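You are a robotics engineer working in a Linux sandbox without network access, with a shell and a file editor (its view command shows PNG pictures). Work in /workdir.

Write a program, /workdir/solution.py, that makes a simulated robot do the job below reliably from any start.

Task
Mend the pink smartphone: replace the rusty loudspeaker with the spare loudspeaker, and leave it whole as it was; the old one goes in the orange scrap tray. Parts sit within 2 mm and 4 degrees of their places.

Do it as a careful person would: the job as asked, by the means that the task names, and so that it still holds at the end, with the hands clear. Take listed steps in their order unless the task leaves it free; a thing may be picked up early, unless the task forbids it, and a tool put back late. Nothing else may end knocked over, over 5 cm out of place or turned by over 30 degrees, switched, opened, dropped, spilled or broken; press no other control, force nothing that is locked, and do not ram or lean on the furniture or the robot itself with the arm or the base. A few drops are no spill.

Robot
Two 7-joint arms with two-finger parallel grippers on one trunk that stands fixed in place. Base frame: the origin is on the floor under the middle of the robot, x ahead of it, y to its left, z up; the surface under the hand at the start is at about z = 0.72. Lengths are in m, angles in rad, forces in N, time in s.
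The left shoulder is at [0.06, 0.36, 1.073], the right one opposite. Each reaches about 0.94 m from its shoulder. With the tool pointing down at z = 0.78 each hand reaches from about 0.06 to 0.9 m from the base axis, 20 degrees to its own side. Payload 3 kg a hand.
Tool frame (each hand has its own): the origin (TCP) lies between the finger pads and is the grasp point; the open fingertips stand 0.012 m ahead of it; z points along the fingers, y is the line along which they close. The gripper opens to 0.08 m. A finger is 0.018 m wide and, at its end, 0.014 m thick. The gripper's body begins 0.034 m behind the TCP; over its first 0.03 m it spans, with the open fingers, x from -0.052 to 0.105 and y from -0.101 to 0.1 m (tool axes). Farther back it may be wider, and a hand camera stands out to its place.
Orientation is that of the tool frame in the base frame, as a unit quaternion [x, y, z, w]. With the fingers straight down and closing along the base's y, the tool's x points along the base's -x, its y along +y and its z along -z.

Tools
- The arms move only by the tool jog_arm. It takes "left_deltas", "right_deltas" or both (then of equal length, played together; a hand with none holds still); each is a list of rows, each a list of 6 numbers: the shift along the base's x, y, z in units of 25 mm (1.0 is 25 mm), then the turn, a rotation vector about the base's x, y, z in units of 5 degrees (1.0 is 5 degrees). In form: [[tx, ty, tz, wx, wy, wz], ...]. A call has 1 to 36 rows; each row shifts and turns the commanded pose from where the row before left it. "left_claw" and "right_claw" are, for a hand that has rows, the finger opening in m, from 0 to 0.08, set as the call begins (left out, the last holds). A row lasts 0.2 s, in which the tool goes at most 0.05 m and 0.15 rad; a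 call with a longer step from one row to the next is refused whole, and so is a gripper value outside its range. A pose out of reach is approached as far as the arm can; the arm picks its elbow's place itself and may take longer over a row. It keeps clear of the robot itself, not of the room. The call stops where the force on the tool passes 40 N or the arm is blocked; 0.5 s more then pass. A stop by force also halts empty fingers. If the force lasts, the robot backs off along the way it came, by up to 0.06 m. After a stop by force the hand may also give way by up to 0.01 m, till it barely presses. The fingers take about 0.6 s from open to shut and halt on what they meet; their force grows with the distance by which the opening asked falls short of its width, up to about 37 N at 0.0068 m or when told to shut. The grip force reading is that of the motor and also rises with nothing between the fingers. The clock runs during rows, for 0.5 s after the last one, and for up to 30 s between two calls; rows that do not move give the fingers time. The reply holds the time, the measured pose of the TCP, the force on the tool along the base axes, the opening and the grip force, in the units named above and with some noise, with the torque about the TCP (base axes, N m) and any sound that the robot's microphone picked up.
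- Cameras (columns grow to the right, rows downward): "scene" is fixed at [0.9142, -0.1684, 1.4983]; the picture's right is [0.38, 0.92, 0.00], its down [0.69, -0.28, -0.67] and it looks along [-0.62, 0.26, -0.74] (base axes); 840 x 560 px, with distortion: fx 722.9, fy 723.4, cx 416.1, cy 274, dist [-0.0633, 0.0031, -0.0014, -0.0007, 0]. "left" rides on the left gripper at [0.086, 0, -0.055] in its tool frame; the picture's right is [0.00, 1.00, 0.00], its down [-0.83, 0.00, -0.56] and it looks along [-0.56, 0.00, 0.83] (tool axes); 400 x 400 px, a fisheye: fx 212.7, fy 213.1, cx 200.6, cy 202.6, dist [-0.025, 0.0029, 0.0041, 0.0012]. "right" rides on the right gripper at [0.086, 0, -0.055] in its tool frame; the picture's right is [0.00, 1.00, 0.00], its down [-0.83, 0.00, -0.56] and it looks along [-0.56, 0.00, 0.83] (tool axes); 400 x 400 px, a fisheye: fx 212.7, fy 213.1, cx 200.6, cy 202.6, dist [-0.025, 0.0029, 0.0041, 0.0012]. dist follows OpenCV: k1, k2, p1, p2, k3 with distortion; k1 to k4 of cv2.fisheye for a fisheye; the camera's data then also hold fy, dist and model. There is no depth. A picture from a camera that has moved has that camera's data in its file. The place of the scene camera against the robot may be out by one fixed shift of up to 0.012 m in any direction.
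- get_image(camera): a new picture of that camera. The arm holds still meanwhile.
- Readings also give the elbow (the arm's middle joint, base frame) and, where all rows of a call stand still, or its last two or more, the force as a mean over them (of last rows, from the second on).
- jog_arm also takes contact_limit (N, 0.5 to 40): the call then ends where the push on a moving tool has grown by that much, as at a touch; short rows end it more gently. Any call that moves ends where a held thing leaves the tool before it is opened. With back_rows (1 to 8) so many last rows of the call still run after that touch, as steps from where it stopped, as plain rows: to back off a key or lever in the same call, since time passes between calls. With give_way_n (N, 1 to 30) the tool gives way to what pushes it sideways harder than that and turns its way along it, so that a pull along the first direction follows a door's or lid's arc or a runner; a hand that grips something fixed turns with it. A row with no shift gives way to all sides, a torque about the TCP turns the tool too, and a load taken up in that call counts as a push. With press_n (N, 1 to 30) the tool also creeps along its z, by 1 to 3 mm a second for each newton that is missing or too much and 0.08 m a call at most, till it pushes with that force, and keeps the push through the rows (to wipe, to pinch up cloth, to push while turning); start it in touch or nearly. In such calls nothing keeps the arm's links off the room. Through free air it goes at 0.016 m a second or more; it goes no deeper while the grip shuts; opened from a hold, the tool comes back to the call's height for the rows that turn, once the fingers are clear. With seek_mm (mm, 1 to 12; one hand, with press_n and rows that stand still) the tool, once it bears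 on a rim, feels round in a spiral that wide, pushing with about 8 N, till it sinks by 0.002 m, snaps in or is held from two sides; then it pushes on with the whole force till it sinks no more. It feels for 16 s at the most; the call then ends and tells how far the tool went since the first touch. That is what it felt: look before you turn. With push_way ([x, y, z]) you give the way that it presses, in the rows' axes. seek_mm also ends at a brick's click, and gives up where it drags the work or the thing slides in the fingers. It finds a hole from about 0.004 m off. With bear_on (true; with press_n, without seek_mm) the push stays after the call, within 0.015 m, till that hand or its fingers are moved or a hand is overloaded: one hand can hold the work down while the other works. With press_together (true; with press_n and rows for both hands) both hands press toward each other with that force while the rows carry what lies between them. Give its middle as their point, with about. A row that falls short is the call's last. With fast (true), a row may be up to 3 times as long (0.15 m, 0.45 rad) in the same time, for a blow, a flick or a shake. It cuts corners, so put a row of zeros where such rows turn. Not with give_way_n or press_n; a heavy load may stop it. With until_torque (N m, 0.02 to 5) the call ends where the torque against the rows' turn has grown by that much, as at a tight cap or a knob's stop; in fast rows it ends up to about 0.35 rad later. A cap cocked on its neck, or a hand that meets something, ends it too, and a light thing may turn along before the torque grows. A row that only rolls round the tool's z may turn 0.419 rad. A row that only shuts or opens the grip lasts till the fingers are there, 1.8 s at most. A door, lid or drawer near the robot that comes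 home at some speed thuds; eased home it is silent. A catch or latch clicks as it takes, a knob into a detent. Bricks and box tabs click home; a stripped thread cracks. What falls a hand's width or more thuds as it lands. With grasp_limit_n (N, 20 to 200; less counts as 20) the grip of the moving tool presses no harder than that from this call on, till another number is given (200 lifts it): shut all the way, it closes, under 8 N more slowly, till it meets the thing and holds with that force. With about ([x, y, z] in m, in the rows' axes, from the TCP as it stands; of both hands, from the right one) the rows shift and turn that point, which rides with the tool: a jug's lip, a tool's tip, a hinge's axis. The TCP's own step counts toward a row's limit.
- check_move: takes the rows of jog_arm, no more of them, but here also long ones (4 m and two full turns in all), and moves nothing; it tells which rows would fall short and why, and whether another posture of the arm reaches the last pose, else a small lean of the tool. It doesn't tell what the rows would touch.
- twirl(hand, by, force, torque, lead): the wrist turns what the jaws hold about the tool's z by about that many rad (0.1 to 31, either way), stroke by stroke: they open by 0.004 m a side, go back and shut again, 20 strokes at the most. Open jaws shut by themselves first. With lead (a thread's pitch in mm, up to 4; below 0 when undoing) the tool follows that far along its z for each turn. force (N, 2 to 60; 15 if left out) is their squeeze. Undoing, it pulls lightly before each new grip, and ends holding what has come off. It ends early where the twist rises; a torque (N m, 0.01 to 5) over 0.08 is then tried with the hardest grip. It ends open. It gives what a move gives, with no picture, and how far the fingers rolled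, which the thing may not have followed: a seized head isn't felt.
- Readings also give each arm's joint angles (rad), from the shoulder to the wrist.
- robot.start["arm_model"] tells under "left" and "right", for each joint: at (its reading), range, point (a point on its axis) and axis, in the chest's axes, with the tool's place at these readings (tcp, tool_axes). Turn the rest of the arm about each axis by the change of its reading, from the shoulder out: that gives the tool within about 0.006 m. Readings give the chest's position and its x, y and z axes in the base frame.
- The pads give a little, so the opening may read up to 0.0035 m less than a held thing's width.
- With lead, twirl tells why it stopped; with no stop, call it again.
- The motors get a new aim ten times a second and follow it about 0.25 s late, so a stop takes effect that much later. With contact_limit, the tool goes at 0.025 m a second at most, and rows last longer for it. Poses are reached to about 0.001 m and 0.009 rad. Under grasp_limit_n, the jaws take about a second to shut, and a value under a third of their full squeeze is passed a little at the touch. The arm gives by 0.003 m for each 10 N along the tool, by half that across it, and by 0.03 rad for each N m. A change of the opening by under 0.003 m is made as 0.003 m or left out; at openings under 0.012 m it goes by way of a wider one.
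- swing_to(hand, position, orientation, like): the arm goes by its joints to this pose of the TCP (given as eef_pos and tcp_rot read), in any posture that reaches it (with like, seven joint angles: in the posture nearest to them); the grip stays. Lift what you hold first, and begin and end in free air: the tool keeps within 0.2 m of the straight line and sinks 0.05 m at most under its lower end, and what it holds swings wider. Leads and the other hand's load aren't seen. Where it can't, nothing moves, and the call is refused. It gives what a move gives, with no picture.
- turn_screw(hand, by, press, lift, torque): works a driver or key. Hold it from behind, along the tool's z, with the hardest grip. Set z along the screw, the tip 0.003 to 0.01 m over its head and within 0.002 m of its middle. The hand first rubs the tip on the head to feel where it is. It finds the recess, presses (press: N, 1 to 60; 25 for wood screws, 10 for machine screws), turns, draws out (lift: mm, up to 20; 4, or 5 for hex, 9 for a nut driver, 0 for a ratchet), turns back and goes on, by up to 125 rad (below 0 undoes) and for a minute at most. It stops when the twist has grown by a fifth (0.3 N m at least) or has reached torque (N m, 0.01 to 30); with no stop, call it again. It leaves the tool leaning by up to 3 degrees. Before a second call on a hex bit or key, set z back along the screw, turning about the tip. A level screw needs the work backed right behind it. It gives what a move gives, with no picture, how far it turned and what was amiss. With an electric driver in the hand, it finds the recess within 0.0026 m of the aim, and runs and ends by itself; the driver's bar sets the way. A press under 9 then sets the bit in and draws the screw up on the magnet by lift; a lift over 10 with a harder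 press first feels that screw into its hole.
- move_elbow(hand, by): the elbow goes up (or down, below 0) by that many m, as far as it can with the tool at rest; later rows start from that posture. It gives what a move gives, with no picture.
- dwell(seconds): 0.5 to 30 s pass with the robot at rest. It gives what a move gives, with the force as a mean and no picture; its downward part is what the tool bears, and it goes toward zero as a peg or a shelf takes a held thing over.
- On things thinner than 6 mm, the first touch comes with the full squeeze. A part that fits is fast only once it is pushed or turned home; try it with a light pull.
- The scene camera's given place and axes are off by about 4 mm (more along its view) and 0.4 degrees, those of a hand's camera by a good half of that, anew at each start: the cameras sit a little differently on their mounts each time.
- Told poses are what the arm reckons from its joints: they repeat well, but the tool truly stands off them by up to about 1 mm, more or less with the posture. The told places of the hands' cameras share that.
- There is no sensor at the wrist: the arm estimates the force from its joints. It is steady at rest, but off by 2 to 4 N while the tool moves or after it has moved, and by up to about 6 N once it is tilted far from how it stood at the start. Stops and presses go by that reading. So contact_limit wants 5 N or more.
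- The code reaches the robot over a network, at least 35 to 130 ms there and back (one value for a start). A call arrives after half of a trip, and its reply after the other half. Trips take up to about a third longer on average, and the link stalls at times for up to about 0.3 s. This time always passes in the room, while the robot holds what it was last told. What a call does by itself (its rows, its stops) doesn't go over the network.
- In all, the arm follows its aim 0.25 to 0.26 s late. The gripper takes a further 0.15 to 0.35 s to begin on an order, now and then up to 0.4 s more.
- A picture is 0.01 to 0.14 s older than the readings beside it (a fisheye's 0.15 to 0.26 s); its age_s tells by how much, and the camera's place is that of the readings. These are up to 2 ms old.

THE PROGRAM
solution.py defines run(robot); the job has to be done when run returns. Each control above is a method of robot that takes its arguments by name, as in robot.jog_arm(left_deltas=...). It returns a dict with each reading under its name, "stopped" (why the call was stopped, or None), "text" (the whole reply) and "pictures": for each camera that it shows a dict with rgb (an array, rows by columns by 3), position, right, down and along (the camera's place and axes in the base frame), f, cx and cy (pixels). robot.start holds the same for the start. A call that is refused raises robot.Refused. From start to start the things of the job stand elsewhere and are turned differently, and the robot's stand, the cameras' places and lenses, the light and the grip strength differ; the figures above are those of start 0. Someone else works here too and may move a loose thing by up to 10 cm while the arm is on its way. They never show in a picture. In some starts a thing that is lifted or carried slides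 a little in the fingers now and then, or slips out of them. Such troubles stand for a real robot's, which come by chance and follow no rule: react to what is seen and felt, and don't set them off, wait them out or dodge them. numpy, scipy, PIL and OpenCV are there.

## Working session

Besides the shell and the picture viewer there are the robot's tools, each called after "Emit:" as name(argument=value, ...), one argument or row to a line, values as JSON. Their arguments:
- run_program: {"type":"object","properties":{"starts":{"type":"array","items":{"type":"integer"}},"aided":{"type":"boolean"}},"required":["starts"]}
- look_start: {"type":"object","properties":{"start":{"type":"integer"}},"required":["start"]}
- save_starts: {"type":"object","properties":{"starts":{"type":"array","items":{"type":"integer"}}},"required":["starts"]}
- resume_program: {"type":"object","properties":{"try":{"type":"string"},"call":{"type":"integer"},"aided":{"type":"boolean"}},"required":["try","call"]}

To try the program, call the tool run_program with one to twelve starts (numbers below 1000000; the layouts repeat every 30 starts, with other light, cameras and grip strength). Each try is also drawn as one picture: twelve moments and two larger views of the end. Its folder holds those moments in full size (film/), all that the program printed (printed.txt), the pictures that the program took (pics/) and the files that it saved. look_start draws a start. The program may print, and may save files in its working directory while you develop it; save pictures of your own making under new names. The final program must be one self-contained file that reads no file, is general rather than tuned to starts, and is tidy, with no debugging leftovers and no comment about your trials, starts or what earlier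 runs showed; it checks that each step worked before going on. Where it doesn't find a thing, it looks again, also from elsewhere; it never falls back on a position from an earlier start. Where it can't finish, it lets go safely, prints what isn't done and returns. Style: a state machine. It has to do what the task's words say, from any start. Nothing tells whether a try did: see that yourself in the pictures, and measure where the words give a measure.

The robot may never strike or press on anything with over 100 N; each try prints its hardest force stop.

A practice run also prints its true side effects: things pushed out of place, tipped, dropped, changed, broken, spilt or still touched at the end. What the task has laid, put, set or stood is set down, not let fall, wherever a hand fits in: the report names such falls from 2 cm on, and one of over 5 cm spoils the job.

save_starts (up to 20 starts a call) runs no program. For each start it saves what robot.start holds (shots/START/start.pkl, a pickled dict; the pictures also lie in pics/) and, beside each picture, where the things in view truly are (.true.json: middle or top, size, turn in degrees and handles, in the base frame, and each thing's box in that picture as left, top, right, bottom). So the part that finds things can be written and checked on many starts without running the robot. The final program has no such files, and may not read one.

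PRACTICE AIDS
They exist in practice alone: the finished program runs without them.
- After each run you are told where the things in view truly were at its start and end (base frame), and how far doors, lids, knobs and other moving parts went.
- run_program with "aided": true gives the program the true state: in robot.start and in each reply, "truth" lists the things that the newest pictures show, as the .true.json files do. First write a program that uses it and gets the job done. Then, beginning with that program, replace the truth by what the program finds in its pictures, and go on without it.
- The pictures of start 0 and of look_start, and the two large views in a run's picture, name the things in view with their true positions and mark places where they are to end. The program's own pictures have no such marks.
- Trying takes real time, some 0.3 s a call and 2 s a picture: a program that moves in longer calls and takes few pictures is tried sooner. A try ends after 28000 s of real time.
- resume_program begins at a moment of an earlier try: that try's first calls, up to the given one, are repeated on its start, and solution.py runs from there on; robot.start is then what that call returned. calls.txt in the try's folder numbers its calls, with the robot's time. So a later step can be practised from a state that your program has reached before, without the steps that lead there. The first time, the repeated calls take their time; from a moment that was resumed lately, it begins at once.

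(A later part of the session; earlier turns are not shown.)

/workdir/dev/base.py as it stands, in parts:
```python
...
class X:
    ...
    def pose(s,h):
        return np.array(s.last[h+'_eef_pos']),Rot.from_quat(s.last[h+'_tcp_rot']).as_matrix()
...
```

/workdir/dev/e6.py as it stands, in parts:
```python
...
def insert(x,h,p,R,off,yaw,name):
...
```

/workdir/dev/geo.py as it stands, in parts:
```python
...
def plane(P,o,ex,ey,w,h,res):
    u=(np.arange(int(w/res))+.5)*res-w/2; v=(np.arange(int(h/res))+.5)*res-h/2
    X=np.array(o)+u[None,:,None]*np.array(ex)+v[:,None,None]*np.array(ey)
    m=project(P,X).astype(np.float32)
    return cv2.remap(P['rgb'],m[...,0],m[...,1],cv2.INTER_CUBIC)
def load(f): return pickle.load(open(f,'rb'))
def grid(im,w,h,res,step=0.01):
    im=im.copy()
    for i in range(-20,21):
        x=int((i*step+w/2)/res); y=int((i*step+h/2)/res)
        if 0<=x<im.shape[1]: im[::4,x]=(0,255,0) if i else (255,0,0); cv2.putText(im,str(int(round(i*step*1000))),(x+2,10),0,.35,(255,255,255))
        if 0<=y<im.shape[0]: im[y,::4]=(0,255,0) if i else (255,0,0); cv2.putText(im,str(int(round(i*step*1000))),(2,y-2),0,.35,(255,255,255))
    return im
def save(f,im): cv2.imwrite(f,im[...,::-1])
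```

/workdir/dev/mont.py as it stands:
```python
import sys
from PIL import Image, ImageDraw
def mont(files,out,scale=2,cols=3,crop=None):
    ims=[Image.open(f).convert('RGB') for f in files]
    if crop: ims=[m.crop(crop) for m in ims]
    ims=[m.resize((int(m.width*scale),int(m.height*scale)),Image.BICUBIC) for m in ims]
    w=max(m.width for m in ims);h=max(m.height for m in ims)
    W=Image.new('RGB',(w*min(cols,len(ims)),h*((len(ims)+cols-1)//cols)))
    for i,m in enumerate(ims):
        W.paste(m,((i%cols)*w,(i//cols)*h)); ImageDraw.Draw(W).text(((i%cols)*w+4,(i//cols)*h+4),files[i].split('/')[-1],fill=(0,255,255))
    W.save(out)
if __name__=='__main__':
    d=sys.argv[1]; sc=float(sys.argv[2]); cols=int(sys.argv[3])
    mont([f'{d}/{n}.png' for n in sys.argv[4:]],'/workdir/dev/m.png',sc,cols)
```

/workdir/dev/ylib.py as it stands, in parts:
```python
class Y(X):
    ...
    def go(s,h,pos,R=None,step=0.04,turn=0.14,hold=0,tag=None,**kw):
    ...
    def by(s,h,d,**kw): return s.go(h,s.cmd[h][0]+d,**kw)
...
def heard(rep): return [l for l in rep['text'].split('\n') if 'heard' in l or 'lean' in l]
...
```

Emit:
run_program(
  starts=[0,11,13,6,16,34],
  aided=true,
)

```text
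start 0: the program ran to its end; ended at 236 s after 169 calls; force stops 0; side effects: none; picture: runs/014_start0/film.png
truly, at the start (base frame, m): spare loudspeaker middle [0.415, -0.225, 0.731], turned -69.0 degrees; pink back cover middle [0.5, -0.03, 0.758], turned -90.0 degrees; orange scrap tray top [0.47, 0.15, 0.724], turned -90.0 degrees; battery charger plug middle [0.66, -0.408, 0.805], turned -180.0 degrees; repair ticket middle [0.512, -0.295, 0.748], turned -90.0 degrees; charge key middle [0.616, -0.225, 0.742], slid to -0.0 (shut 0.0, open 0.002); battery charger cord middle [0.672, -0.336, 0.732]; black circuit board middle [0.65, 0.185, 0.721], turned 82.0 degrees; battery charger middle [0.655, -0.18, 0.732], turned -90.0 degrees; loudspeaker rest middle [0.415, -0.225, 0.724], turned -69.0 degrees; alcohol pump dish middle [0.8, 0.035, 0.805], slid to -0.0 (shut 0.0, open 0.004); red phone middle [0.665, 0.35, 0.724], turned 98.0 degrees; orange scrap tray middle [0.47, 0.15, 0.732], turned -90.0 degrees; gold glass back middle [0.655, 0.05, 0.728], turned -180.0 degrees; gold phone middle [0.655, 0.05, 0.723], turned -180.0 degrees; wipes box middle [0.848, 0.195, 0.761], turned 133.0 degrees
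truly, at the end (base frame, m): pink back cover middle [0.5, -0.03, 0.758], turned -90.0 degrees; rusty loudspeaker middle [0.47, 0.15, 0.727], turned -90.0 degrees; orange scrap tray top [0.47, 0.15, 0.724], turned -90.0 degrees; phone holder middle [0.5, -0.03, 0.74], turned -90.0 degrees; gold glass back middle [0.655, 0.05, 0.728], turned -180.0 degrees; gold phone middle [0.655, 0.05, 0.723], turned -180.0 degrees; orange scrap tray middle [0.47, 0.15, 0.732], turned -90.0 degrees; battery charger middle [0.655, -0.18, 0.732], turned -90.0 degrees; charge key middle [0.616, -0.225, 0.742], slid to -0.0 (shut 0.0, open 0.002); loudspeaker rest middle [0.415, -0.225, 0.724], turned -69.0 degrees; flat phone battery middle [0.73, -0.057, 0.722], turned 90.0 degrees; repair ticket middle [0.512, -0.295, 0.748], turned -90.0 degrees; black circuit board middle [0.65, 0.185, 0.721], turned 82.0 degrees; alcohol pump dish middle [0.8, 0.035, 0.805], slid to -0.0 (shut 0.0, open 0.004); flat phone battery lead middle [0.751, -0.108, 0.723], turned to -0.1 degrees (shut -10.0, open 170.0); alcohol dispenser middle [0.8, 0.035, 0.759], turned -90.0 degrees
truly, parts that move: charge key slides from 0 (shut) to 2 (open) mm: -0 at the start, -0 to -0 on the way, -0 at the end; alcohol pump dish slides from 0 (shut) to 4 (open) mm: -0 at the start, -0 to -0 on the way, -0 at the end; heat dial turns from 0 (shut) to 270 (open) degrees: 0 at the start, 0 to 0 on the way, 0 at the end; flat phone battery lead turns from -10 (shut) to 170 (open) degrees: -0.1 at the start, -0.1 to -0.1 on the way, -0.1 at the end; hot plate power key slides from 0 (shut) to 2 (open) mm: -0 at the start, -0 to -0 on the way, -0 at the end

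start 11: the program ran to its end; ended at 232 s after 171 calls; force stops 0; side effects: none; picture: runs/014_start11/film.png
truly, at the start (base frame, m): spare loudspeaker middle [0.541, -0.079, 0.731], turned -79.0 degrees; pink back cover middle [0.45, -0.03, 0.758], turned -90.0 degrees; orange scrap tray top [0.42, 0.15, 0.724], turned -90.0 degrees; battery charger plug middle [0.61, -0.408, 0.805], turned -180.0 degrees; black circuit board middle [0.6, 0.185, 0.721], turned 82.0 degrees; charge key middle [0.566, -0.225, 0.742], slid to -0.0 (shut 0.0, open 0.002); battery charger middle [0.605, -0.18, 0.732], turned -90.0 degrees; wipes box middle [0.798, 0.195, 0.761], turned 133.0 degrees; heat dial middle [0.748, -0.175, 0.75], turned to 0.0 degrees (shut 0.0, open 270.0); alcohol pump dish middle [0.75, 0.035, 0.805], slid to -0.0 (shut 0.0, open 0.004); red phone middle [0.615, 0.35, 0.724], turned 98.0 degrees; battery charger cord middle [0.622, -0.336, 0.732]; black port tester middle [0.798, 0.195, 0.736], turned 136.0 degrees; gold glass back middle [0.605, 0.05, 0.728], turned -180.0 degrees; stickers box middle [0.827, 0.158, 0.754], turned 135.0 degrees; gold phone middle [0.605, 0.05, 0.723], turned -180.0 degrees
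truly, at the end (base frame, m): pink back cover middle [0.45, -0.03, 0.758], turned -90.0 degrees; rusty loudspeaker middle [0.42, 0.15, 0.727], turned -90.0 degrees; orange scrap tray top [0.42, 0.15, 0.724], turned -90.0 degrees; phone holder middle [0.45, -0.03, 0.74], turned -90.0 degrees; loudspeaker rest middle [0.541, -0.079, 0.724], turned -79.0 degrees; gold glass back middle [0.605, 0.05, 0.728], turned -180.0 degrees; gold phone middle [0.605, 0.05, 0.723], turned -180.0 degrees; orange scrap tray middle [0.42, 0.15, 0.732], turned -90.0 degrees; battery charger middle [0.605, -0.18, 0.732], turned -90.0 degrees; charge key middle [0.566, -0.225, 0.742], slid to -0.0 (shut 0.0, open 0.002); flat phone battery middle [0.68, -0.056, 0.722], turned 90.0 degrees; battery charger plug middle [0.61, -0.408, 0.805], turned -180.0 degrees; repair ticket middle [0.462, -0.295, 0.748], turned -90.0 degrees; black circuit board middle [0.6, 0.185, 0.721], turned 82.0 degrees; alcohol pump dish middle [0.75, 0.035, 0.805], slid to -0.0 (shut 0.0, open 0.004); flat phone battery lead middle [0.701, -0.108, 0.723], turned to -0.1 degrees (shut -10.0, open 170.0)
truly, parts that move: charge key slides from 0 (shut) to 2 (open) mm: -0 at the start, -0 to -0 on the way, -0 at the end; heat dial turns from 0 (shut) to 270 (open) degrees: 0 at the start, 0 to 0 on the way, 0 at the end; alcohol pump dish slides from 0 (shut) to 4 (open) mm: -0 at the start, -0 to -0 on the way, -0 at the end; hot plate power key slides from 0 (shut) to 2 (open) mm: -0 at the start, -0 to -0 on the way, -0 at the end; flat phone battery lead turns from -10 (shut) to 170 (open) degrees: -0.1 at the start, -0.1 to -0.1 on the way, -0.1 at the end; charger spring pin slides from 0 (shut) to 1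 (open) mm: -0 at the start, -0 to -0 on the way, -0 at the end

start 13: the program ran to its end; ended at 241 s after 174 calls; force stops 0; side effects: none; picture: runs/014_start13/film.png
truly, at the start (base frame, m): spare loudspeaker middle [0.475, -0.28, 0.731], turned -103.0 degrees; pink back cover middle [0.55, -0.13, 0.758], turned -90.0 degrees; orange scrap tray top [0.52, 0.05, 0.724], turned -90.0 degrees; orange scrap tray middle [0.52, 0.05, 0.732], turned -90.0 degrees; battery charger plug middle [0.71, -0.508, 0.805], turned -180.0 degrees; repair ticket middle [0.562, -0.395, 0.748], turned -90.0 degrees; charge key middle [0.666, -0.325, 0.742], slid to -0.0 (shut 0.0, open 0.002); phone holder middle [0.55, -0.13, 0.74], turned -90.0 degrees; battery charger cord middle [0.722, -0.436, 0.732]; loudspeaker rest middle [0.475, -0.28, 0.724], turned -103.0 degrees; black circuit board middle [0.7, 0.085, 0.721], turned 82.0 degrees; battery charger middle [0.705, -0.28, 0.732], turned -90.0 degrees; gold glass back middle [0.705, -0.05, 0.728], turned -180.0 degrees; gold phone middle [0.705, -0.05, 0.723], turned -180.0 degrees; red phone middle [0.715, 0.25, 0.724], turned 98.0 degrees; hot plate power key middle [0.855, -0.333, 0.753], slid to -0.0 (shut 0.0, open 0.002)
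truly, at the end (base frame, m): pink back cover middle [0.549, -0.13, 0.758], turned -90.0 degrees; rusty loudspeaker middle [0.52, 0.05, 0.727], turned -90.0 degrees; orange scrap tray top [0.52, 0.05, 0.724], turned -90.0 degrees; phone holder middle [0.549, -0.13, 0.74], turned -90.0 degrees; loudspeaker rest middle [0.475, -0.28, 0.724], turned -103.0 degrees; gold glass back middle [0.705, -0.05, 0.728], turned -180.0 degrees; gold phone middle [0.705, -0.05, 0.723], turned -180.0 degrees; orange scrap tray middle [0.52, 0.05, 0.732], turned -90.0 degrees; battery charger middle [0.705, -0.28, 0.732], turned -90.0 degrees; charge key middle [0.666, -0.325, 0.742], slid to -0.0 (shut 0.0, open 0.002); flat phone battery middle [0.78, -0.156, 0.722], turned 90.0 degrees; repair ticket middle [0.562, -0.395, 0.748], turned -90.0 degrees; black circuit board middle [0.7, 0.085, 0.721], turned 82.0 degrees; alcohol pump dish middle [0.85, -0.065, 0.805], slid to -0.0 (shut 0.0, open 0.004); flat phone battery lead middle [0.801, -0.208, 0.723], turned to -0.1 degrees (shut -10.0, open 170.0); alcohol dispenser middle [0.85, -0.065, 0.759], turned -90.0 degrees
truly, parts that move: charge key slides from 0 (shut) to 2 (open) mm: -0 at the start, -0 to -0 on the way, -0 at the end; hot plate power key slides from 0 (shut) to 2 (open) mm: -0 at the start, -0 to -0 on the way, -0 at the end; heat dial turns from 0 (shut) to 270 (open) degrees: 0 at the start, 0 to 0 on the way, 0 at the end; flat phone battery lead turns from -10 (shut) to 170 (open) degrees: -0.1 at the start, -0.1 to -0.1 on the way, -0.1 at the end; alcohol pump dish slides from 0 (shut) to 4 (open) mm: -0 at the start, -0 to -0 on the way, -0 at the end

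start 6: the program ran to its end; ended at 242 s after 169 calls; force stops 1, the hardest at 40 N; side effects: none; picture: runs/014_start6/film.png
truly, at the start (base frame, m): spare loudspeaker middle [0.349, -0.099, 0.731], turned -95.0 degrees; pink back cover middle [0.4, 0.07, 0.758], turned -90.0 degrees; orange scrap tray top [0.37, 0.25, 0.724], turned -90.0 degrees; battery charger plug middle [0.56, -0.308, 0.805], turned -180.0 degrees; phone hot plate plug middle [0.79, -0.308, 0.805], turned -180.0 degrees; battery charger cord middle [0.572, -0.236, 0.732]; heat dial middle [0.698, -0.075, 0.75], turned to 0.0 degrees (shut 0.0, open 270.0); charge key middle [0.516, -0.125, 0.742], slid to -0.0 (shut 0.0, open 0.002); black circuit board middle [0.55, 0.285, 0.721], turned 82.0 degrees; battery charger middle [0.555, -0.08, 0.732], turned -90.0 degrees; red phone middle [0.565, 0.45, 0.724], turned 98.0 degrees; phone hot plate cord middle [0.792, -0.24, 0.732]; phone hot plate middle [0.775, -0.05, 0.756], turned -90.0 degrees; repair ticket middle [0.412, -0.195, 0.748], turned -90.0 degrees; orange scrap tray middle [0.37, 0.25, 0.732], turned -90.0 degrees; alcohol pump dish middle [0.7, 0.135, 0.805], slid to -0.0 (shut 0.0, open 0.004)
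truly, at the end (base frame, m): pink back cover middle [0.4, 0.07, 0.758], turned -90.0 degrees; rusty loudspeaker middle [0.369, 0.252, 0.727], turned -90.0 degrees; orange scrap tray top [0.37, 0.25, 0.724], turned -90.0 degrees; phone holder middle [0.4, 0.07, 0.74], turned -90.0 degrees; gold glass back middle [0.555, 0.15, 0.728], turned -180.0 degrees; gold phone middle [0.555, 0.15, 0.723], turned -180.0 degrees; loudspeaker rest middle [0.349, -0.099, 0.724], turned -95.0 degrees; orange scrap tray middle [0.37, 0.25, 0.732], turned -90.0 degrees; battery charger middle [0.555, -0.08, 0.732], turned -90.0 degrees; charge key middle [0.516, -0.125, 0.742], slid to -0.0 (shut 0.0, open 0.002); flat phone battery middle [0.63, 0.043, 0.722], turned 90.0 degrees; battery charger plug middle [0.56, -0.308, 0.805], turned -180.0 degrees; repair ticket middle [0.412, -0.195, 0.748], turned -90.0 degrees; black circuit board middle [0.55, 0.285, 0.721], turned 82.0 degrees; alcohol pump dish middle [0.7, 0.135, 0.805], slid to -0.0 (shut 0.0, open 0.004); flat phone battery lead middle [0.651, -0.008, 0.723], turned to -0.1 degrees (shut -10.0, open 170.0)
truly, parts that move: heat dial turns from 0 (shut) to 270 (open) degrees: 0 at the start, 0 to 0 on the way, 0 at the end; charge key slides from 0 (shut) to 2 (open) mm: -0 at the start, -0 to -0 on the way, -0 at the end; alcohol pump dish slides from 0 (shut) to 4 (open) mm: -0 at the start, -0 to -0 on the way, -0 at the end; flat phone battery lead turns from -10 (shut) to 170 (open) degrees: -0.1 at the start, -0.1 to -0.1 on the way, -0.1 at the end; screen cleaner spray trigger turns from 0 (shut) to 20 (open) degrees: -0 at the start, -0 to -0 on the way, -0 at the end

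start 16: the program ran to its end; ended at 239 s after 173 calls; force stops 2, the hardest at 54 N; side effects: none; picture: runs/014_start16/film.png
truly, at the start (base frame, m): spare loudspeaker middle [0.44, -0.121, 0.731], turned -74.0 degrees; pink back cover middle [0.5, 0.02, 0.758], turned -90.0 degrees; orange scrap tray top [0.47, 0.2, 0.724], turned -90.0 degrees; battery charger plug middle [0.66, -0.358, 0.805], turned -180.0 degrees; charge key middle [0.616, -0.175, 0.742], slid to -0.0 (shut 0.0, open 0.002); repair ticket middle [0.512, -0.245, 0.748], turned -90.0 degrees; battery charger cord middle [0.672, -0.286, 0.732]; battery charger middle [0.655, -0.13, 0.732], turned -90.0 degrees; orange scrap tray middle [0.47, 0.2, 0.732], turned -90.0 degrees; black circuit board middle [0.65, 0.235, 0.721], turned 82.0 degrees; gold glass back middle [0.655, 0.1, 0.728], turned -180.0 degrees; gold phone middle [0.655, 0.1, 0.723], turned -180.0 degrees; loudspeaker rest middle [0.44, -0.121, 0.724], turned -74.0 degrees; heat dial middle [0.798, -0.125, 0.75], turned to 0.0 degrees (shut 0.0, open 270.0); phone holder middle [0.5, 0.02, 0.74], turned -90.0 degrees; alcohol pump dish middle [0.8, 0.085, 0.805], slid to -0.0 (shut 0.0, open 0.004)
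truly, at the end (base frame, m): spare loudspeaker middle [0.5, -0.031, 0.758], turned -90.0 degrees; pink back cover middle [0.504, 0.113, 0.754], turned -95.0 degrees; rusty loudspeaker middle [0.47, 0.202, 0.727], turned -90.0 degrees; orange scrap tray top [0.47, 0.2, 0.724], turned -90.0 degrees; phone holder middle [0.5, 0.018, 0.74], turned -90.0 degrees; loudspeaker rest middle [0.441, -0.121, 0.724], turned -74.0 degrees; gold glass back middle [0.655, 0.1, 0.728], turned -180.0 degrees; gold phone middle [0.655, 0.1, 0.723], turned -180.0 degrees; orange scrap tray middle [0.47, 0.2, 0.732], turned -90.0 degrees; battery charger middle [0.655, -0.13, 0.732], turned -90.0 degrees; charge key middle [0.616, -0.175, 0.742], slid to -0.0 (shut 0.0, open 0.002); flat phone battery middle [0.73, -0.006, 0.722], turned 90.0 degrees; repair ticket middle [0.512, -0.245, 0.748], turned -90.0 degrees; alcohol pump dish middle [0.8, 0.085, 0.805], slid to -0.0 (shut 0.0, open 0.004); black circuit board middle [0.65, 0.235, 0.721], turned 82.0 degrees; alcohol dispenser middle [0.8, 0.085, 0.759], turned -90.0 degrees
truly, parts that move: charge key slides from 0 (shut) to 2 (open) mm: -0 at the start, -0 to -0 on the way, -0 at the end; heat dial turns from 0 (shut) to 270 (open) degrees: 0 at the start, 0 to 0 on the way, 0 at the end; alcohol pump dish slides from 0 (shut) to 4 (open) mm: -0 at the start, -0 to -0 on the way, -0 at the end; flat phone battery lead turns from -10 (shut) to 170 (open) degrees: -0.1 at the start, -0.1 to -0.1 on the way, -0.1 at the end

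start 34: the program ran to its end; ended at 231 s after 168 calls; force stops 4, the hardest at 40 N; side effects: none; picture: runs/014_start34/film.png
truly, at the start (base frame, m): spare loudspeaker middle [0.367, -0.067, 0.731], turned -118.0 degrees; pink back cover middle [0.5, -0.03, 0.758], turned -90.0 degrees; orange scrap tray top [0.47, 0.15, 0.724], turned -90.0 degrees; repair ticket middle [0.512, -0.295, 0.748], turned -90.0 degrees; charge key middle [0.616, -0.225, 0.742], slid to -0.0 (shut 0.0, open 0.002); battery charger middle [0.655, -0.18, 0.732], turned -90.0 degrees; battery charger plug middle [0.66, -0.408, 0.805], turned -180.0 degrees; phone holder middle [0.5, -0.03, 0.74], turned -90.0 degrees; orange scrap tray middle [0.47, 0.15, 0.732], turned -90.0 degrees; black circuit board middle [0.65, 0.185, 0.721], turned 82.0 degrees; red phone middle [0.665, 0.35, 0.724], turned 98.0 degrees; battery charger cord middle [0.672, -0.336, 0.732]; loudspeaker rest middle [0.367, -0.067, 0.724], turned -118.0 degrees; teal phone middle [0.665, 0.46, 0.724], turned 86.0 degrees; heat dial middle [0.798, -0.175, 0.75], turned to 0.0 degrees (shut 0.0, open 270.0); gold glass back middle [0.655, 0.05, 0.728], turned -180.0 degrees
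truly, at the end (base frame, m): spare loudspeaker middle [0.499, -0.094, 0.761], turned -85.0 degrees; pink back cover middle [0.5, -0.03, 0.763], turned -90.0 degrees; orange scrap tray top [0.47, 0.15, 0.724], turned -90.0 degrees; phone holder middle [0.5, -0.03, 0.74], turned -90.0 degrees; loudspeaker rest middle [0.367, -0.067, 0.724], turned -118.0 degrees; gold glass back middle [0.655, 0.05, 0.728], turned -180.0 degrees; gold phone middle [0.655, 0.05, 0.723], turned -180.0 degrees; orange scrap tray middle [0.47, 0.15, 0.732], turned -90.0 degrees; battery charger middle [0.655, -0.18, 0.732], turned -90.0 degrees; charge key middle [0.616, -0.225, 0.742], slid to -0.0 (shut 0.0, open 0.002); flat phone battery middle [0.73, -0.057, 0.722], turned 90.0 degrees; repair ticket middle [0.512, -0.295, 0.748], turned -90.0 degrees; black circuit board middle [0.65, 0.185, 0.721], turned 82.0 degrees; alcohol pump dish middle [0.8, 0.035, 0.805], slid to -0.0 (shut 0.0, open 0.004); flat phone battery lead middle [0.751, -0.108, 0.723], turned to -0.1 degrees (shut -10.0, open 170.0); alcohol dispenser middle [0.8, 0.035, 0.759], turned -90.0 degrees
truly, parts that move: charge key slides from 0 (shut) to 2 (open) mm: -0 at the start, -0 to -0 on the way, -0 at the end; heat dial turns from 0 (shut) to 270 (open) degrees: 0 at the start, 0 to 0 on the way, 0 at the end; hot plate power key slides from 0 (shut) to 2 (open) mm: -0 at the start, -0 to -0 on the way, -0 at the end; alcohol pump dish slides from 0 (shut) to 4 (open) mm: -0 at the start, -0 to -0 on the way, -0 at the end; flat phone battery lead turns from -10 (shut) to 170 (open) degrees: -0.1 at the start, -0.1 to -0.1 on the way, -0.1 at the end
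```

```bash
cd /workdir; for s in 0 11 16 34; do echo "== $s"; cat runs/014_start$s/log.txt | grep -v '^\[\|^hold\|^{' | sed 's/, None//g; s/stopped in row [0-9]* //g; s/the force on the tool passed its limit at 40 N (the readings are from after the stop); the commanded pose is now the measured one/LIMIT/g; s/ T=[^g]*g/ g/' | cut -c1-300; done; python3 - <<'E'
import sys; sys.path.insert(0,'dev')
from mont import mont
mont([f'runs/014_start16/{n}.png' for n in 'spare_up spare_hover loose_a fitted_a cover_up cover_hover2 done_a done_b'.split()]+[f'runs/014_start34/{n}.png' for n in 'spare_a spare_b spare_up spare_hover loose_a fitted_a tray_a done_a'.split()],'dev/m.png',1.0,4)
E
```

```text
== 0
  take gap 0.0595 36.6 at [0.  0.3 0.2] [(6, 0.0), (12, 0.0), (1, 5.8)] ['heard: pop'] gap 0.0595
laid           t=89.0 p=[0.5001 0.3017 0.7392] e=[-89.75 -19.87  -0.04] F=[-0.1, 1.4, -3.0] gap=0.059 g=36.0 stop=None ['']
  take gap 0.0487 37.2 at [0.1 0.2 0.1] [(3, 0.0), (9, 0.0), (-2, 5.4)] ['heard: pop'] gap 0.0487
in tray        t=139.5 p=[0.4706 0.149  0.7386] e=[90.16 -0.16 -0.  ] F=[0.2, 1.9, -1.5] gap=0.0487 g=36.7 stop=None ['']
spare          t=157.7 p=[ 0.4148 -0.2263  0.7418] e=[110.94  -0.09   0.06] F=[-1.6, 0.3, -0.6] gap=0.0487 g=37.0 stop=None ['']
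touch          t=164.3 p=[ 0.4999 -0.0816  0.7687] e=[90.16 -0.16  0.32] F=[-0.8, 0.1, 1.3] gap=0.0487 g=37.0 stop=None ['']
  fingertip 0.0
push touch [-0.3 -0.7  1.4] [(4, 1.3), (8, 1.2), (10, 1.1), (15, 1.0), (17, 0.0)] ['heard: snap'] end [-0.2 -0.8  0. ] [-2.6, -0.2, 17.2]
cover          t=205.2 p=[0.5011 0.3027 0.7345] e=[-90.24 -19.79  -0.04] F=[-0.6, 0.2, -1.7] gap=0.0595 g=37.3 stop=None ['']
touch          t=213.7 p=[ 0.4999 -0.028   0.77  ] e=[-90.24 -19.79  -0.04] F=[-0.8, 1.4, -2.4] gap=0.0595 g=37.3 stop=None ['']
  fingertip 0.0
push touch [-0.5 -0.5  2.2] [(5, 2.1), (7, 2.0), (9, 2.0), (14, 1.9), (16, 1.8), (21, 1.7), (24, 1.8), (26, 1.1)] ['heard: snap'] end [-0.4 -0.2  1.1] [-5.1, 8.2, 25.7]
== 11
  take gap 0.0592 42.9 at [-0.1 -0.3  0.9] [(6, 0.0), (12, 0.1), (3, 5.5)] ['heard: pop'] gap 0.0592
laid           t=87.9 p=[0.45   0.3028 0.7353] e=[-89.94 -19.87   0.15] F=[-0.5, 0.2, 1.8] gap=0.0592 g=43.4 stop=None ['']
  take gap 0.0488 42.7 at [-0.1  0.2  0. ] [(6, 0.0), (11, 0.0), (16, 0.3), (0, 8.3)] ['heard: pop'] gap 0.0488
in tray        t=137.0 p=[0.4201 0.1496 0.7385] e=[90.    0.    0.16] F=[1.7, -0.1, -0.9] gap=0.0488 g=43.1 stop=None ['']
spare          t=154.3 p=[ 0.5411 -0.0797  0.7414] e=[101.28  -0.16  -0.02] F=[0.0, 0.7, 0.4] gap=0.0488 g=42.5 stop=None ['']
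touch          t=159.8 p=[ 0.4498 -0.0815  0.7704] e=[90.16 -0.16  0.16] F=[1.2, -0.3, -0.9] gap=0.0488 g=43.1 stop=None ['']
  fingertip 0.0
push touch [ 0.  -0.7  1.5] [(5, 1.3), (8, 1.2), (11, 1.2), (17, 1.1), (20, 1.1), (25, 1.0), (28, 1.0), (34, 0.9)] [] end [ 0.4 -0.9  0.9] [-6.3, -9.1, 34.0]
cover          t=203.7 p=[0.4498 0.3033 0.7352] e=[-90.   -20.04   0.  ] F=[0.4, 0.5, 2.8] gap=0.0592 g=43.4 stop=None ['']
touch          t=211.9 p=[ 0.4498 -0.0287  0.7709] e=[-90.  -20.2   0. ] F=[-1.1, -0.1, 0.3] gap=0.0592 g=42.9 stop=None ['']
  fingertip 0.0
push touch [ 0.1 -0.3  3.3] [(3, 3.2), (8, 3.1), (11, 3.1), (16, 2.9), (18, 2.6), (21, 1.9)] ['heard: snap'] end [ 0.  -0.4  1.9] [-2.0, 6.6, 20.9]
== 16
  take gap 0.0596 34.8 at [0.2 0.  0.5] [(3, 0.0), (10, 0.0), (1, 5.0)] ['heard: pop'] gap 0.0596
laid           t=87.1 p=[0.5005 0.125  0.7698] e=[-90.09 -20.2    0.51] F=[-0.5, 0.3, 3.7] gap=0.0 g=26.8 stop=None ['']
  take gap 0.0488 35.0 at [-0.4  0.1  0.2] [(5, 0.0), (0, 2.7)] ['heard: pop'] gap 0.0488
in tray        t=138.0 p=[0.4705 0.2007 0.7387] e=[89.84  0.    0.16] F=[0.7, 1.9, 0.9] gap=0.0488 g=35.4 stop=None ['']
spare          t=156.6 p=[ 0.4408 -0.1214  0.7418] e=[106.1   -0.14  -0.18] F=[0.6, 1.8, 0.4] gap=0.0488 g=35.1 stop=None ['']
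touch          t=162.5 p=[ 0.501  -0.0305  0.7716] e=[90.08 -0.24 -0.08] F=[0.5, 1.9, 2.7] gap=0.0488 g=35.0 stop=None ['']
  fingertip 0.0
push touch [ 1.  -0.5  1.6] [(3, 1.6), (8, 1.5), (11, 1.4), (16, 1.3), (18, 1.3), (23, 1.3), (26, 1.3), (31, 1.2), (34, 1.2)] [] end [ 1.3 -0.5  1.2] [-6.8, -9.7, 34.0]
cover          t=208.3 p=[0.5048 0.1182 0.7454] e=[-93.12 -20.34   0.89] F=[-1.0, 0.8, 0.5] gap=0.0603 g=35.3 stop=None ['']
touch          t=215.2 p=[0.5032 0.0239 0.7745] e=[-90.45 -20.28   0.66] F=[-0.2, -0.2, 1.8] gap=0.0673 g=0.1 stop=None ['']
  fingertip 0.0
push touch [3.7 1.5 5.9] [(1, 4.4), (1, 2.7), (2, 1.1), (2, 0.0), (2, -1.0), (6, -1.0), (8, -1.1), (13, -1.1), (16, -1.1)] [] end [ 4.1  1.6 -1.1] [-2.5, 3.8, 16.0]
== 34
  take gap 0.0593 51.3 at [-0.4  0.5  0.1] [(5, 0.1), (10, 0.1), (0, 1.3, '(right hand): LIMIT')] ['heard: pop'] gap 0.0593
laid           t=89.2 p=[0.4995 0.3021 0.7348] e=[-90.15 -20.12  -0.05] F=[-0.4, 0.0, -0.8] gap=0.0593 g=51.4 stop=None ['']
  take gap 0.0488 51.2 at [-0.3  0.7  2.1] [] ['heard: pop'] gap 0.0488
in tray        t=133.9 p=[0.4699 0.1492 0.7523] e=[90.16 -0.24  0.08] F=[-1.3, -1.1, 2.0] gap=0.0499 g=0.0 stop=None ['']
spare          t=152.1 p=[ 0.3675 -0.0677  0.7423] e=[62.26 -0.18  0.29] F=[-1.5, -1.5, 0.5] gap=0.0488 g=51.0 stop=None ['']
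touch          t=157.4 p=[ 0.5002 -0.0812  0.7774] e=[89.84  0.    0.  ] F=[-0.8, -0.5, 0.1] gap=0.0488 g=51.2 stop=None ['']
  fingertip 0.0
push touch [-0.1 -0.4  7.5] [(6, 7.3), (9, 7.3), (12, 7.2), (17, 7.2), (20, 7.1), (2, 6.0, '(right hand): LIMIT')] ['heard: snap'] end [-0.4 -0.4  6. ] [-1.8, 0.1, 2.5]
cover          t=200.1 p=[0.5001 0.3024 0.7347] e=[-90.08 -19.87   0.01] F=[0.3, 0.1, 3.1] gap=0.0593 g=51.2 stop=None ['']
touch          t=208.1 p=[ 0.5002 -0.0276  0.7737] e=[-90.07 -20.62  -0.07] F=[-0.5, -1.5, 0.5] gap=0.0593 g=50.5 stop=None ['']
  fingertip 0.0
push touch [-0.3  0.4  6.4] [(1, 6.4), (7, 6.0), (9, 5.9), (14, 5.9), (16, 5.7), (19, 5.6), (24, 5.5), (26, 5.4), (31, 5.3)] [] end [0.2 0.2 5.3] [-5.5, 10.6, 30.8]
```

View /workdir/dev/m.png

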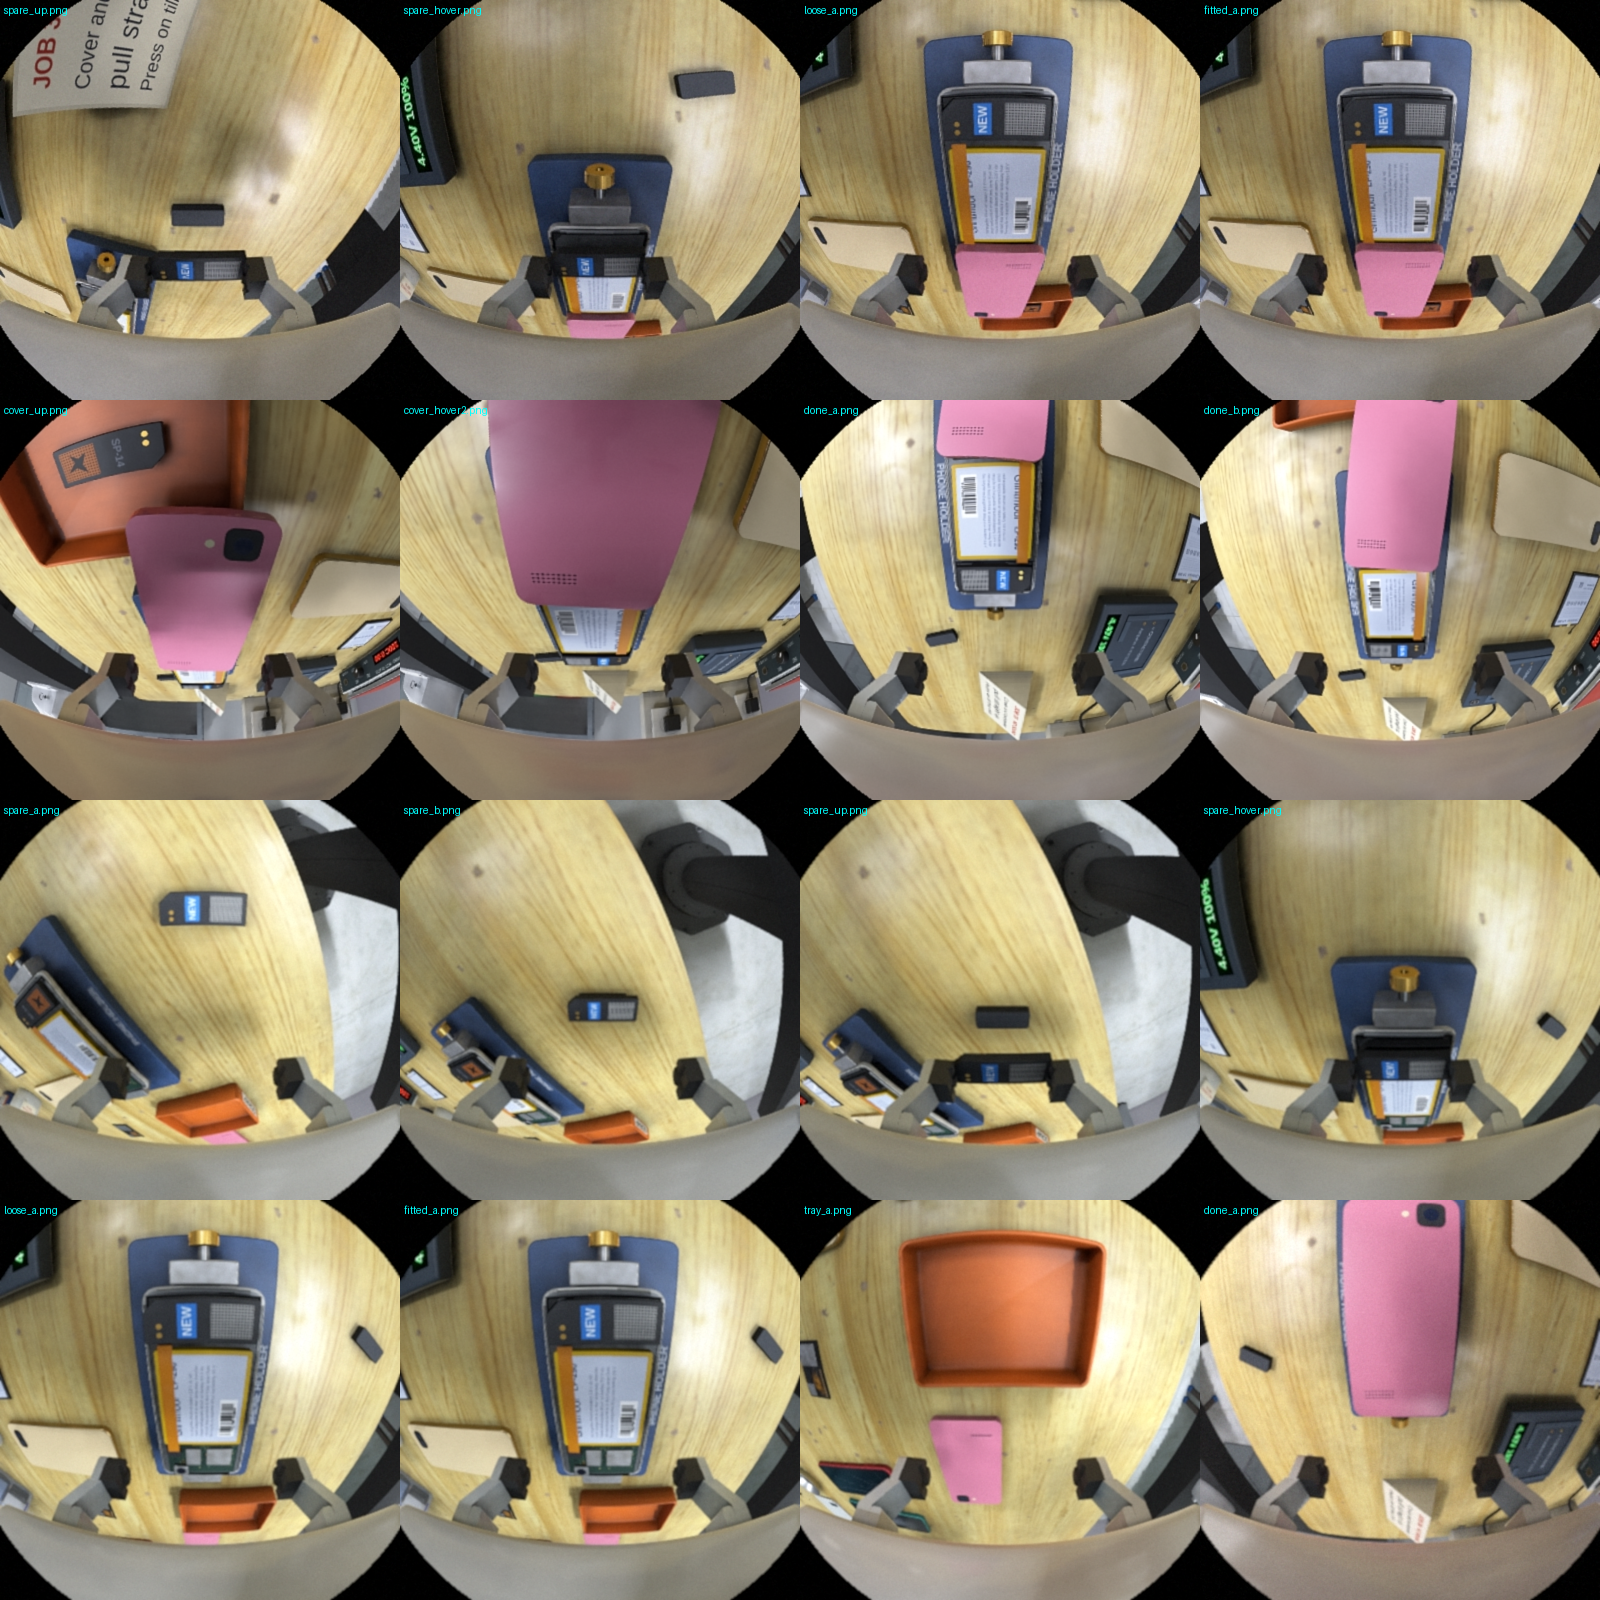

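```bash
cd /workdir; for s in 13 6; do echo "== $s"; cat runs/014_start$s/log.txt | grep  'take\|push' | sed 's/, None//g; s/stopped in row [0-9]* //g; s/the force on the tool passed its limit at 40 N (the readings are from after the stop); the commanded pose is now the measured one/LIMIT/g; s/ T=[^g]*g/ g/' | cut -c1-300; done; python3 - <<'E'
import sys; sys.path.insert(0,'dev')
from geo import *
ims=[]
for s,n in ((11,'open_a'),(11,'fitted_a'),(16,'open_a'),(16,'fitted_a'),(13,'open_a'),(13,'fitted_a')):
    d=load(f'runs/014_start{s}/{n}.pkl'); T={t['name']:t for t in d['truth'] if 'centre' in t}
    c=np.array(T['phone holder']['centre']); print(s,n,[(k,v['centre'],v['yaw'],v['tilt'],v['foot_top_z']) for k,v in T.items() if 'loudspeaker' in k and 'rest' not in k],c)
    ims.append(grid(plane(d['pic'],[c[0],c[1]-0.051,0.76],[1,0,0],[0,-1,0],0.08,0.05,0.000125),0.08,0.05,0.000125))
save('dev/m.png',np.vstack([np.hstack(ims[i:i+2]) for i in (0,2,4)]))
E
grep -n . runs/014_start11/calls.txt | sed -n 108,135p | tr '\n' ';'
```

```text
== 13
  take gap 0.0593 33.1 at [0.  0.2 0.6] [(4, 0.0), (9, 0.0), (13, 0.0), (1, 7.9)] ['heard: pop'] gap 0.0593
  take gap 0.0488 32.9 at [0.  0.  0.2] [(6, 0.0), (11, 0.0), (2, 6.2)] ['heard: pop'] gap 0.0488
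push touch [-0.1 -2.2  1.7] [(6, 1.6), (9, 1.5), (12, 1.5), (17, 1.4), (20, 1.4), (25, 1.3), (28, 1.2), (31, 0.3)] ['heard: snap'] end [-0.5 -2.5  0.3] [-8.5, -3.3, 30.9]
push touch [-0.3  0.5  2.6] [(8, 2.5), (9, 2.5), (11, 2.4), (15, 2.3), (17, 2.3), (21, 2.2), (24, 2.2), (28, 2.0), (29, 1.2)] ['heard: snap'] end [-0.3  0.6  1.2] [-7.3, 7.9, 28.7]
== 6
  take gap 0.0594 31.9 at [-0.4  0.1 -0.1] [(7, 0.0), (0, 3.3)] ['heard: pop'] gap 0.0594
  take gap 0.0488 32.2 at [ 0.3 -0.5  0.3] [(2, 0.0), (9, 0.0), (0, 5.6)] ['heard: pop'] gap 0.0488
push touch [ 0.3 -0.6  1.9] [(2, 1.8), (8, 1.7), (11, 1.7), (16, 1.6), (19, 1.6), (25, 1.5), (28, 1.5), (33, 1.4)] [] end [ 0.4 -0.7  1.4] [-5.0, -9.4, 32.7]
push touch [-0.1 -0.1  2.6] [(3, 2.6), (8, 2.4), (12, 2.4), (17, 2.2), (20, 2.2), (24, 1.1)] ['heard: snap'] end [ 0.  -0.2  1.1] [-0.6, 7.5, 23.6]
11 open_a [('spare loudspeaker', [0.541, -0.079, 0.731], -79.0, 0, [0.728, 0.733]), ('rusty loudspeaker', [0.45, -0.08, 0.757], -90.0, 0, [0.754, 0.76])] [ 0.45 -0.03  0.74]
11 fitted_a [('spare loudspeaker', [0.45, -0.08, 0.758], -90.0, 0, [0.755, 0.761]), ('rusty loudspeaker', [0.42, 0.15, 0.727], -90.0, 0, [0.724, 0.729])] [ 0.45 -0.03  0.74]
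16 open_a [('spare loudspeaker', [0.44, -0.121, 0.731], -74.0, 0, [0.728, 0.733]), ('rusty loudspeaker', [0.5, -0.03, 0.757], -90.0, 0, [0.754, 0.76])] [0.5  0.02 0.74]
16 fitted_a [('spare loudspeaker', [0.5, -0.03, 0.758], -90.0, 0, [0.755, 0.761]), ('rusty loudspeaker', [0.47, 0.202, 0.727], -90.0, 0, [0.724, 0.729])] [0.5  0.02 0.74]
13 open_a [('spare loudspeaker', [0.475, -0.28, 0.731], -103.0, 0, [0.728, 0.733]), ('rusty loudspeaker', [0.55, -0.18, 0.757], -90.0, 0, [0.754, 0.76])] [ 0.55 -0.13  0.74]
13 fitted_a [('spare loudspeaker', [0.549, -0.18, 0.757], -90.0, 0, [0.754, 0.76]), ('rusty loudspeaker', [0.52, 0.05, 0.727], -90.0, 0, [0.724, 0.729])] [ 0.549 -0.13   0.74 ]
108:108 157.7 s jog_arm;109:109 157.8 s get_image;110:110 159.8 s jog_arm;111:111 161.6 s jog_arm;112:112 162.9 s jog_arm;113:113 164.4 s jog_arm;114:114 165.7 s jog_arm;115:115 165.8 s get_image;116:116 167.0 s jog_arm;117:117 167.0 s get_image;118:118 168.0 s jog_arm;119:119 170.3 s jog_arm;120:120 172.0 s jog_arm;121:121 172.8 s jog_arm;122:122 173.5 s jog_arm;123:123 174.3 s jog_arm;124:124 175.0 s jog_arm;125:125 175.8 s jog_arm;126:126 176.6 s jog_arm;127:127 177.3 s jog_arm;128:128 178.1 s jog_arm;129:129 179.0 s jog_arm;130:130 180.2 s jog_arm;131:131 181.6 s jog_arm;132:132 183.0 s jog_arm;133:133 183.1 s get_image;134:134 184.2 s jog_arm;135:135 184.3 s get_image;
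```

View /workdir/dev/m.png

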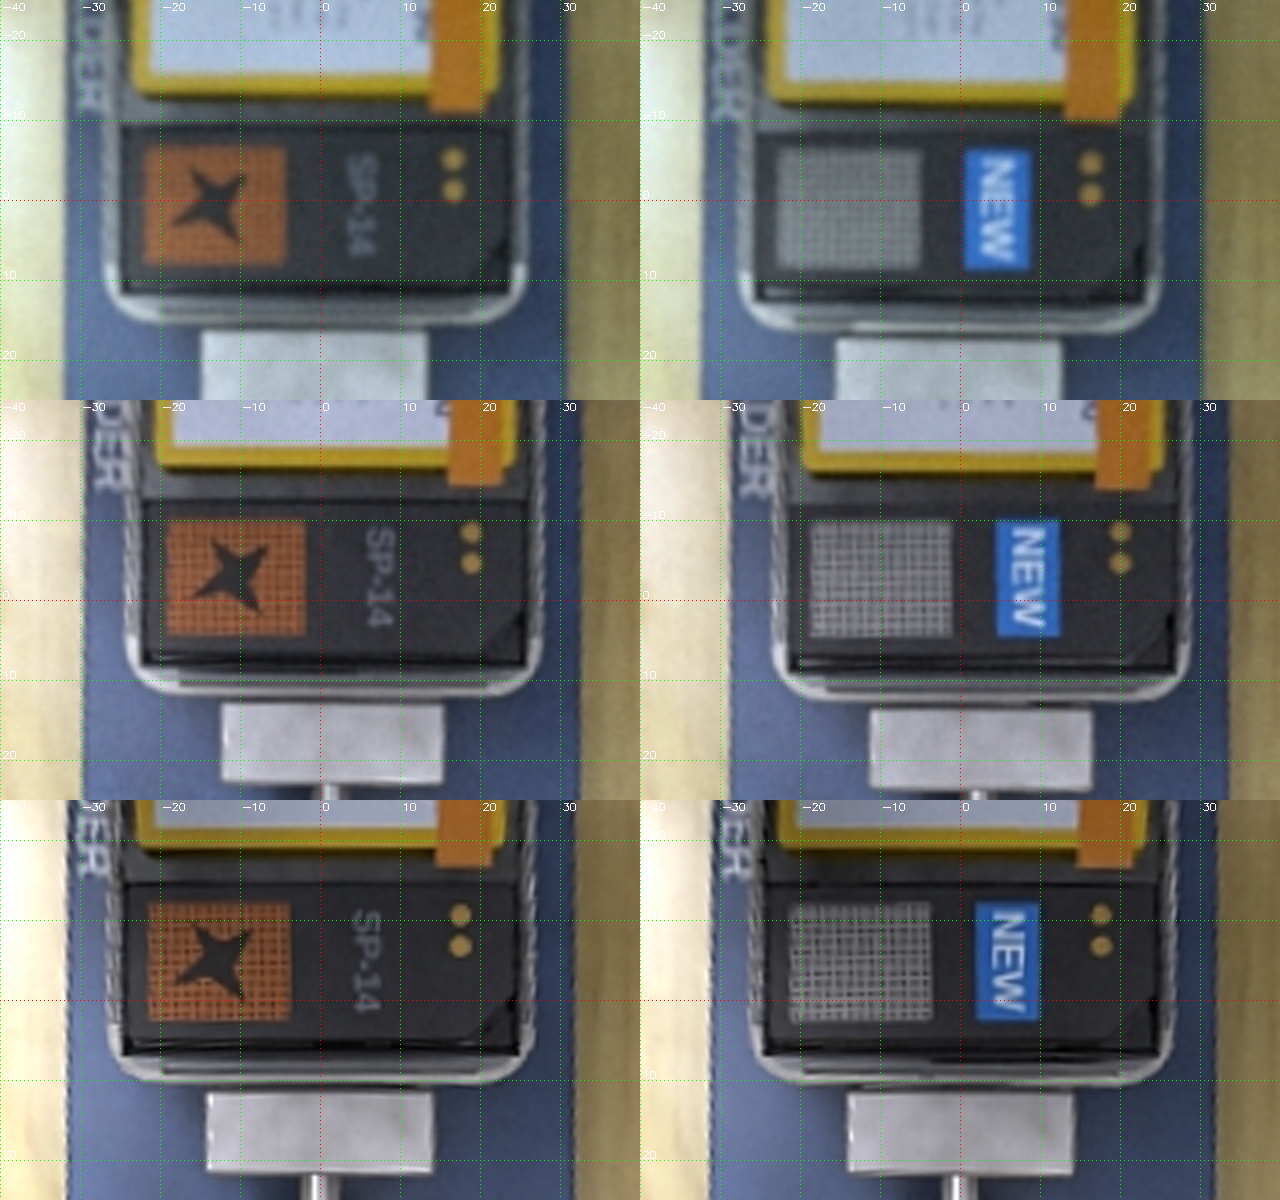

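```bash
cd /workdir; cat > dev/e9.py <<'E'
def mm(v): return (np.array(v)*1e3).round(1)
def run(robot):
    import sys; sys.stdout=open('log.txt','w',buffering=1)
    x=Y(robot); h='right'; p0=x.pose(h)[0]; print(p0)
    f0=np.array(x.last[h+'_force'])
    x.go(h,np.r_[p0[0],p0[1]+0.0015,0.7735],hold=1); f0=np.array(x.last[h+'_force']); print(f0)
    x.by(h,[0,0,-0.008],step=0.002,contact_limit=6)
    for i in range(22):
        f=np.array(x.last[h+'_force'])-f0
        d=np.r_[np.clip(f[:2]/6000*(1 if STRAIGHT else 0),-.001,.001),-0.0015 if f[2]<25 else -0.0007]
        rep=x.by(h,d,hold=1)
        print(x.last[h+'_force'],x.last[h+'_torque'],mm(x.pose(h)[0]-p0),heard(rep),rep['stopped'])
        if heard(rep) or rep['stopped']: break
E
(cat dev/base.py dev/ylib.py; echo STRAIGHT=True; cat dev/e9.py) > solution.py
```

```text
(no output)
```

Emit:
resume_program(
  try="014_start11",
  call=119,
)

```text
start 11: the program ran to its end; ended at 178 s after 8 calls; force stops 0; side effects: sp new is still touched; picture: runs/015_start11/film.png
truly, at the start (base frame, m): spare loudspeaker middle [0.541, -0.079, 0.731], turned -79.0 degrees; pink back cover middle [0.45, -0.03, 0.758], turned -90.0 degrees; orange scrap tray top [0.42, 0.15, 0.724], turned -90.0 degrees; battery charger plug middle [0.61, -0.408, 0.805], turned -180.0 degrees; black circuit board middle [0.6, 0.185, 0.721], turned 82.0 degrees; charge key middle [0.566, -0.225, 0.742], slid to -0.0 (shut 0.0, open 0.002); battery charger middle [0.605, -0.18, 0.732], turned -90.0 degrees; wipes box middle [0.798, 0.195, 0.761], turned 133.0 degrees; heat dial middle [0.748, -0.175, 0.75], turned to 0.0 degrees (shut 0.0, open 270.0); alcohol pump dish middle [0.75, 0.035, 0.805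], slid to -0.0 (shut 0.0, open 0.004); red phone middle [0.615, 0.35, 0.724], turned 98.0 degrees; battery charger cord middle [0.622, -0.336, 0.732]; black port tester middle [0.798, 0.195, 0.736], turned 136.0 degrees; gold glass back middle [0.605, 0.05, 0.728], turned -180.0 degrees; stickers box middle [0.827, 0.158, 0.754], turned 135.0 degrees; gold phone middle [0.605, 0.05, 0.723], turned -180.0 degrees
truly, at the end (base frame, m): spare loudspeaker middle [0.449, -0.08, 0.757], turned -90.0 degrees; pink back cover middle [0.45, 0.301, 0.724], turned -90.0 degrees; rusty loudspeaker middle [0.42, 0.15, 0.727], turned -90.0 degrees; orange scrap tray top [0.42, 0.15, 0.724], turned -90.0 degrees; phone holder middle [0.45, -0.03, 0.74], turned -90.0 degrees; loudspeaker rest middle [0.541, -0.079, 0.724], turned -79.0 degrees; charge key middle [0.566, -0.225, 0.742], slid to -0.0 (shut 0.0, open 0.002); battery charger middle [0.605, -0.18, 0.732], turned -90.0 degrees; gold phone middle [0.605, 0.05, 0.723], turned -180.0 degrees; gold glass back middle [0.605, 0.05, 0.728], turned -180.0 degrees; repair ticket middle [0.462, -0.295, 0.748], turned -90.0 degrees; orange scrap tray middle [0.42, 0.15, 0.732], turned -90.0 degrees; flat phone battery middle [0.68, -0.056, 0.722], turned 90.0 degrees; flat phone battery lead middle [0.701, -0.108, 0.723], turned to -0.1 degrees (shut -10.0, open 170.0); black circuit board middle [0.6, 0.185, 0.721], turned 82.0 degrees; battery charger cord middle [0.622, -0.336, 0.732]
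truly, parts that move: charge key slides from 0 (shut) to 2 (open) mm: -0 at the start, -0 to -0 on the way, -0 at the end; heat dial turns from 0 (shut) to 270 (open) degrees: 0 at the start, 0 to 0 on the way, 0 at the end; alcohol pump dish slides from 0 (shut) to 4 (open) mm: -0 at the start, -0 to -0 on the way, -0 at the end; flat phone battery lead turns from -10 (shut) to 170 (open) degrees: -0.1 at the start, -0.1 to -0.1 on the way, -0.1 at the end
```

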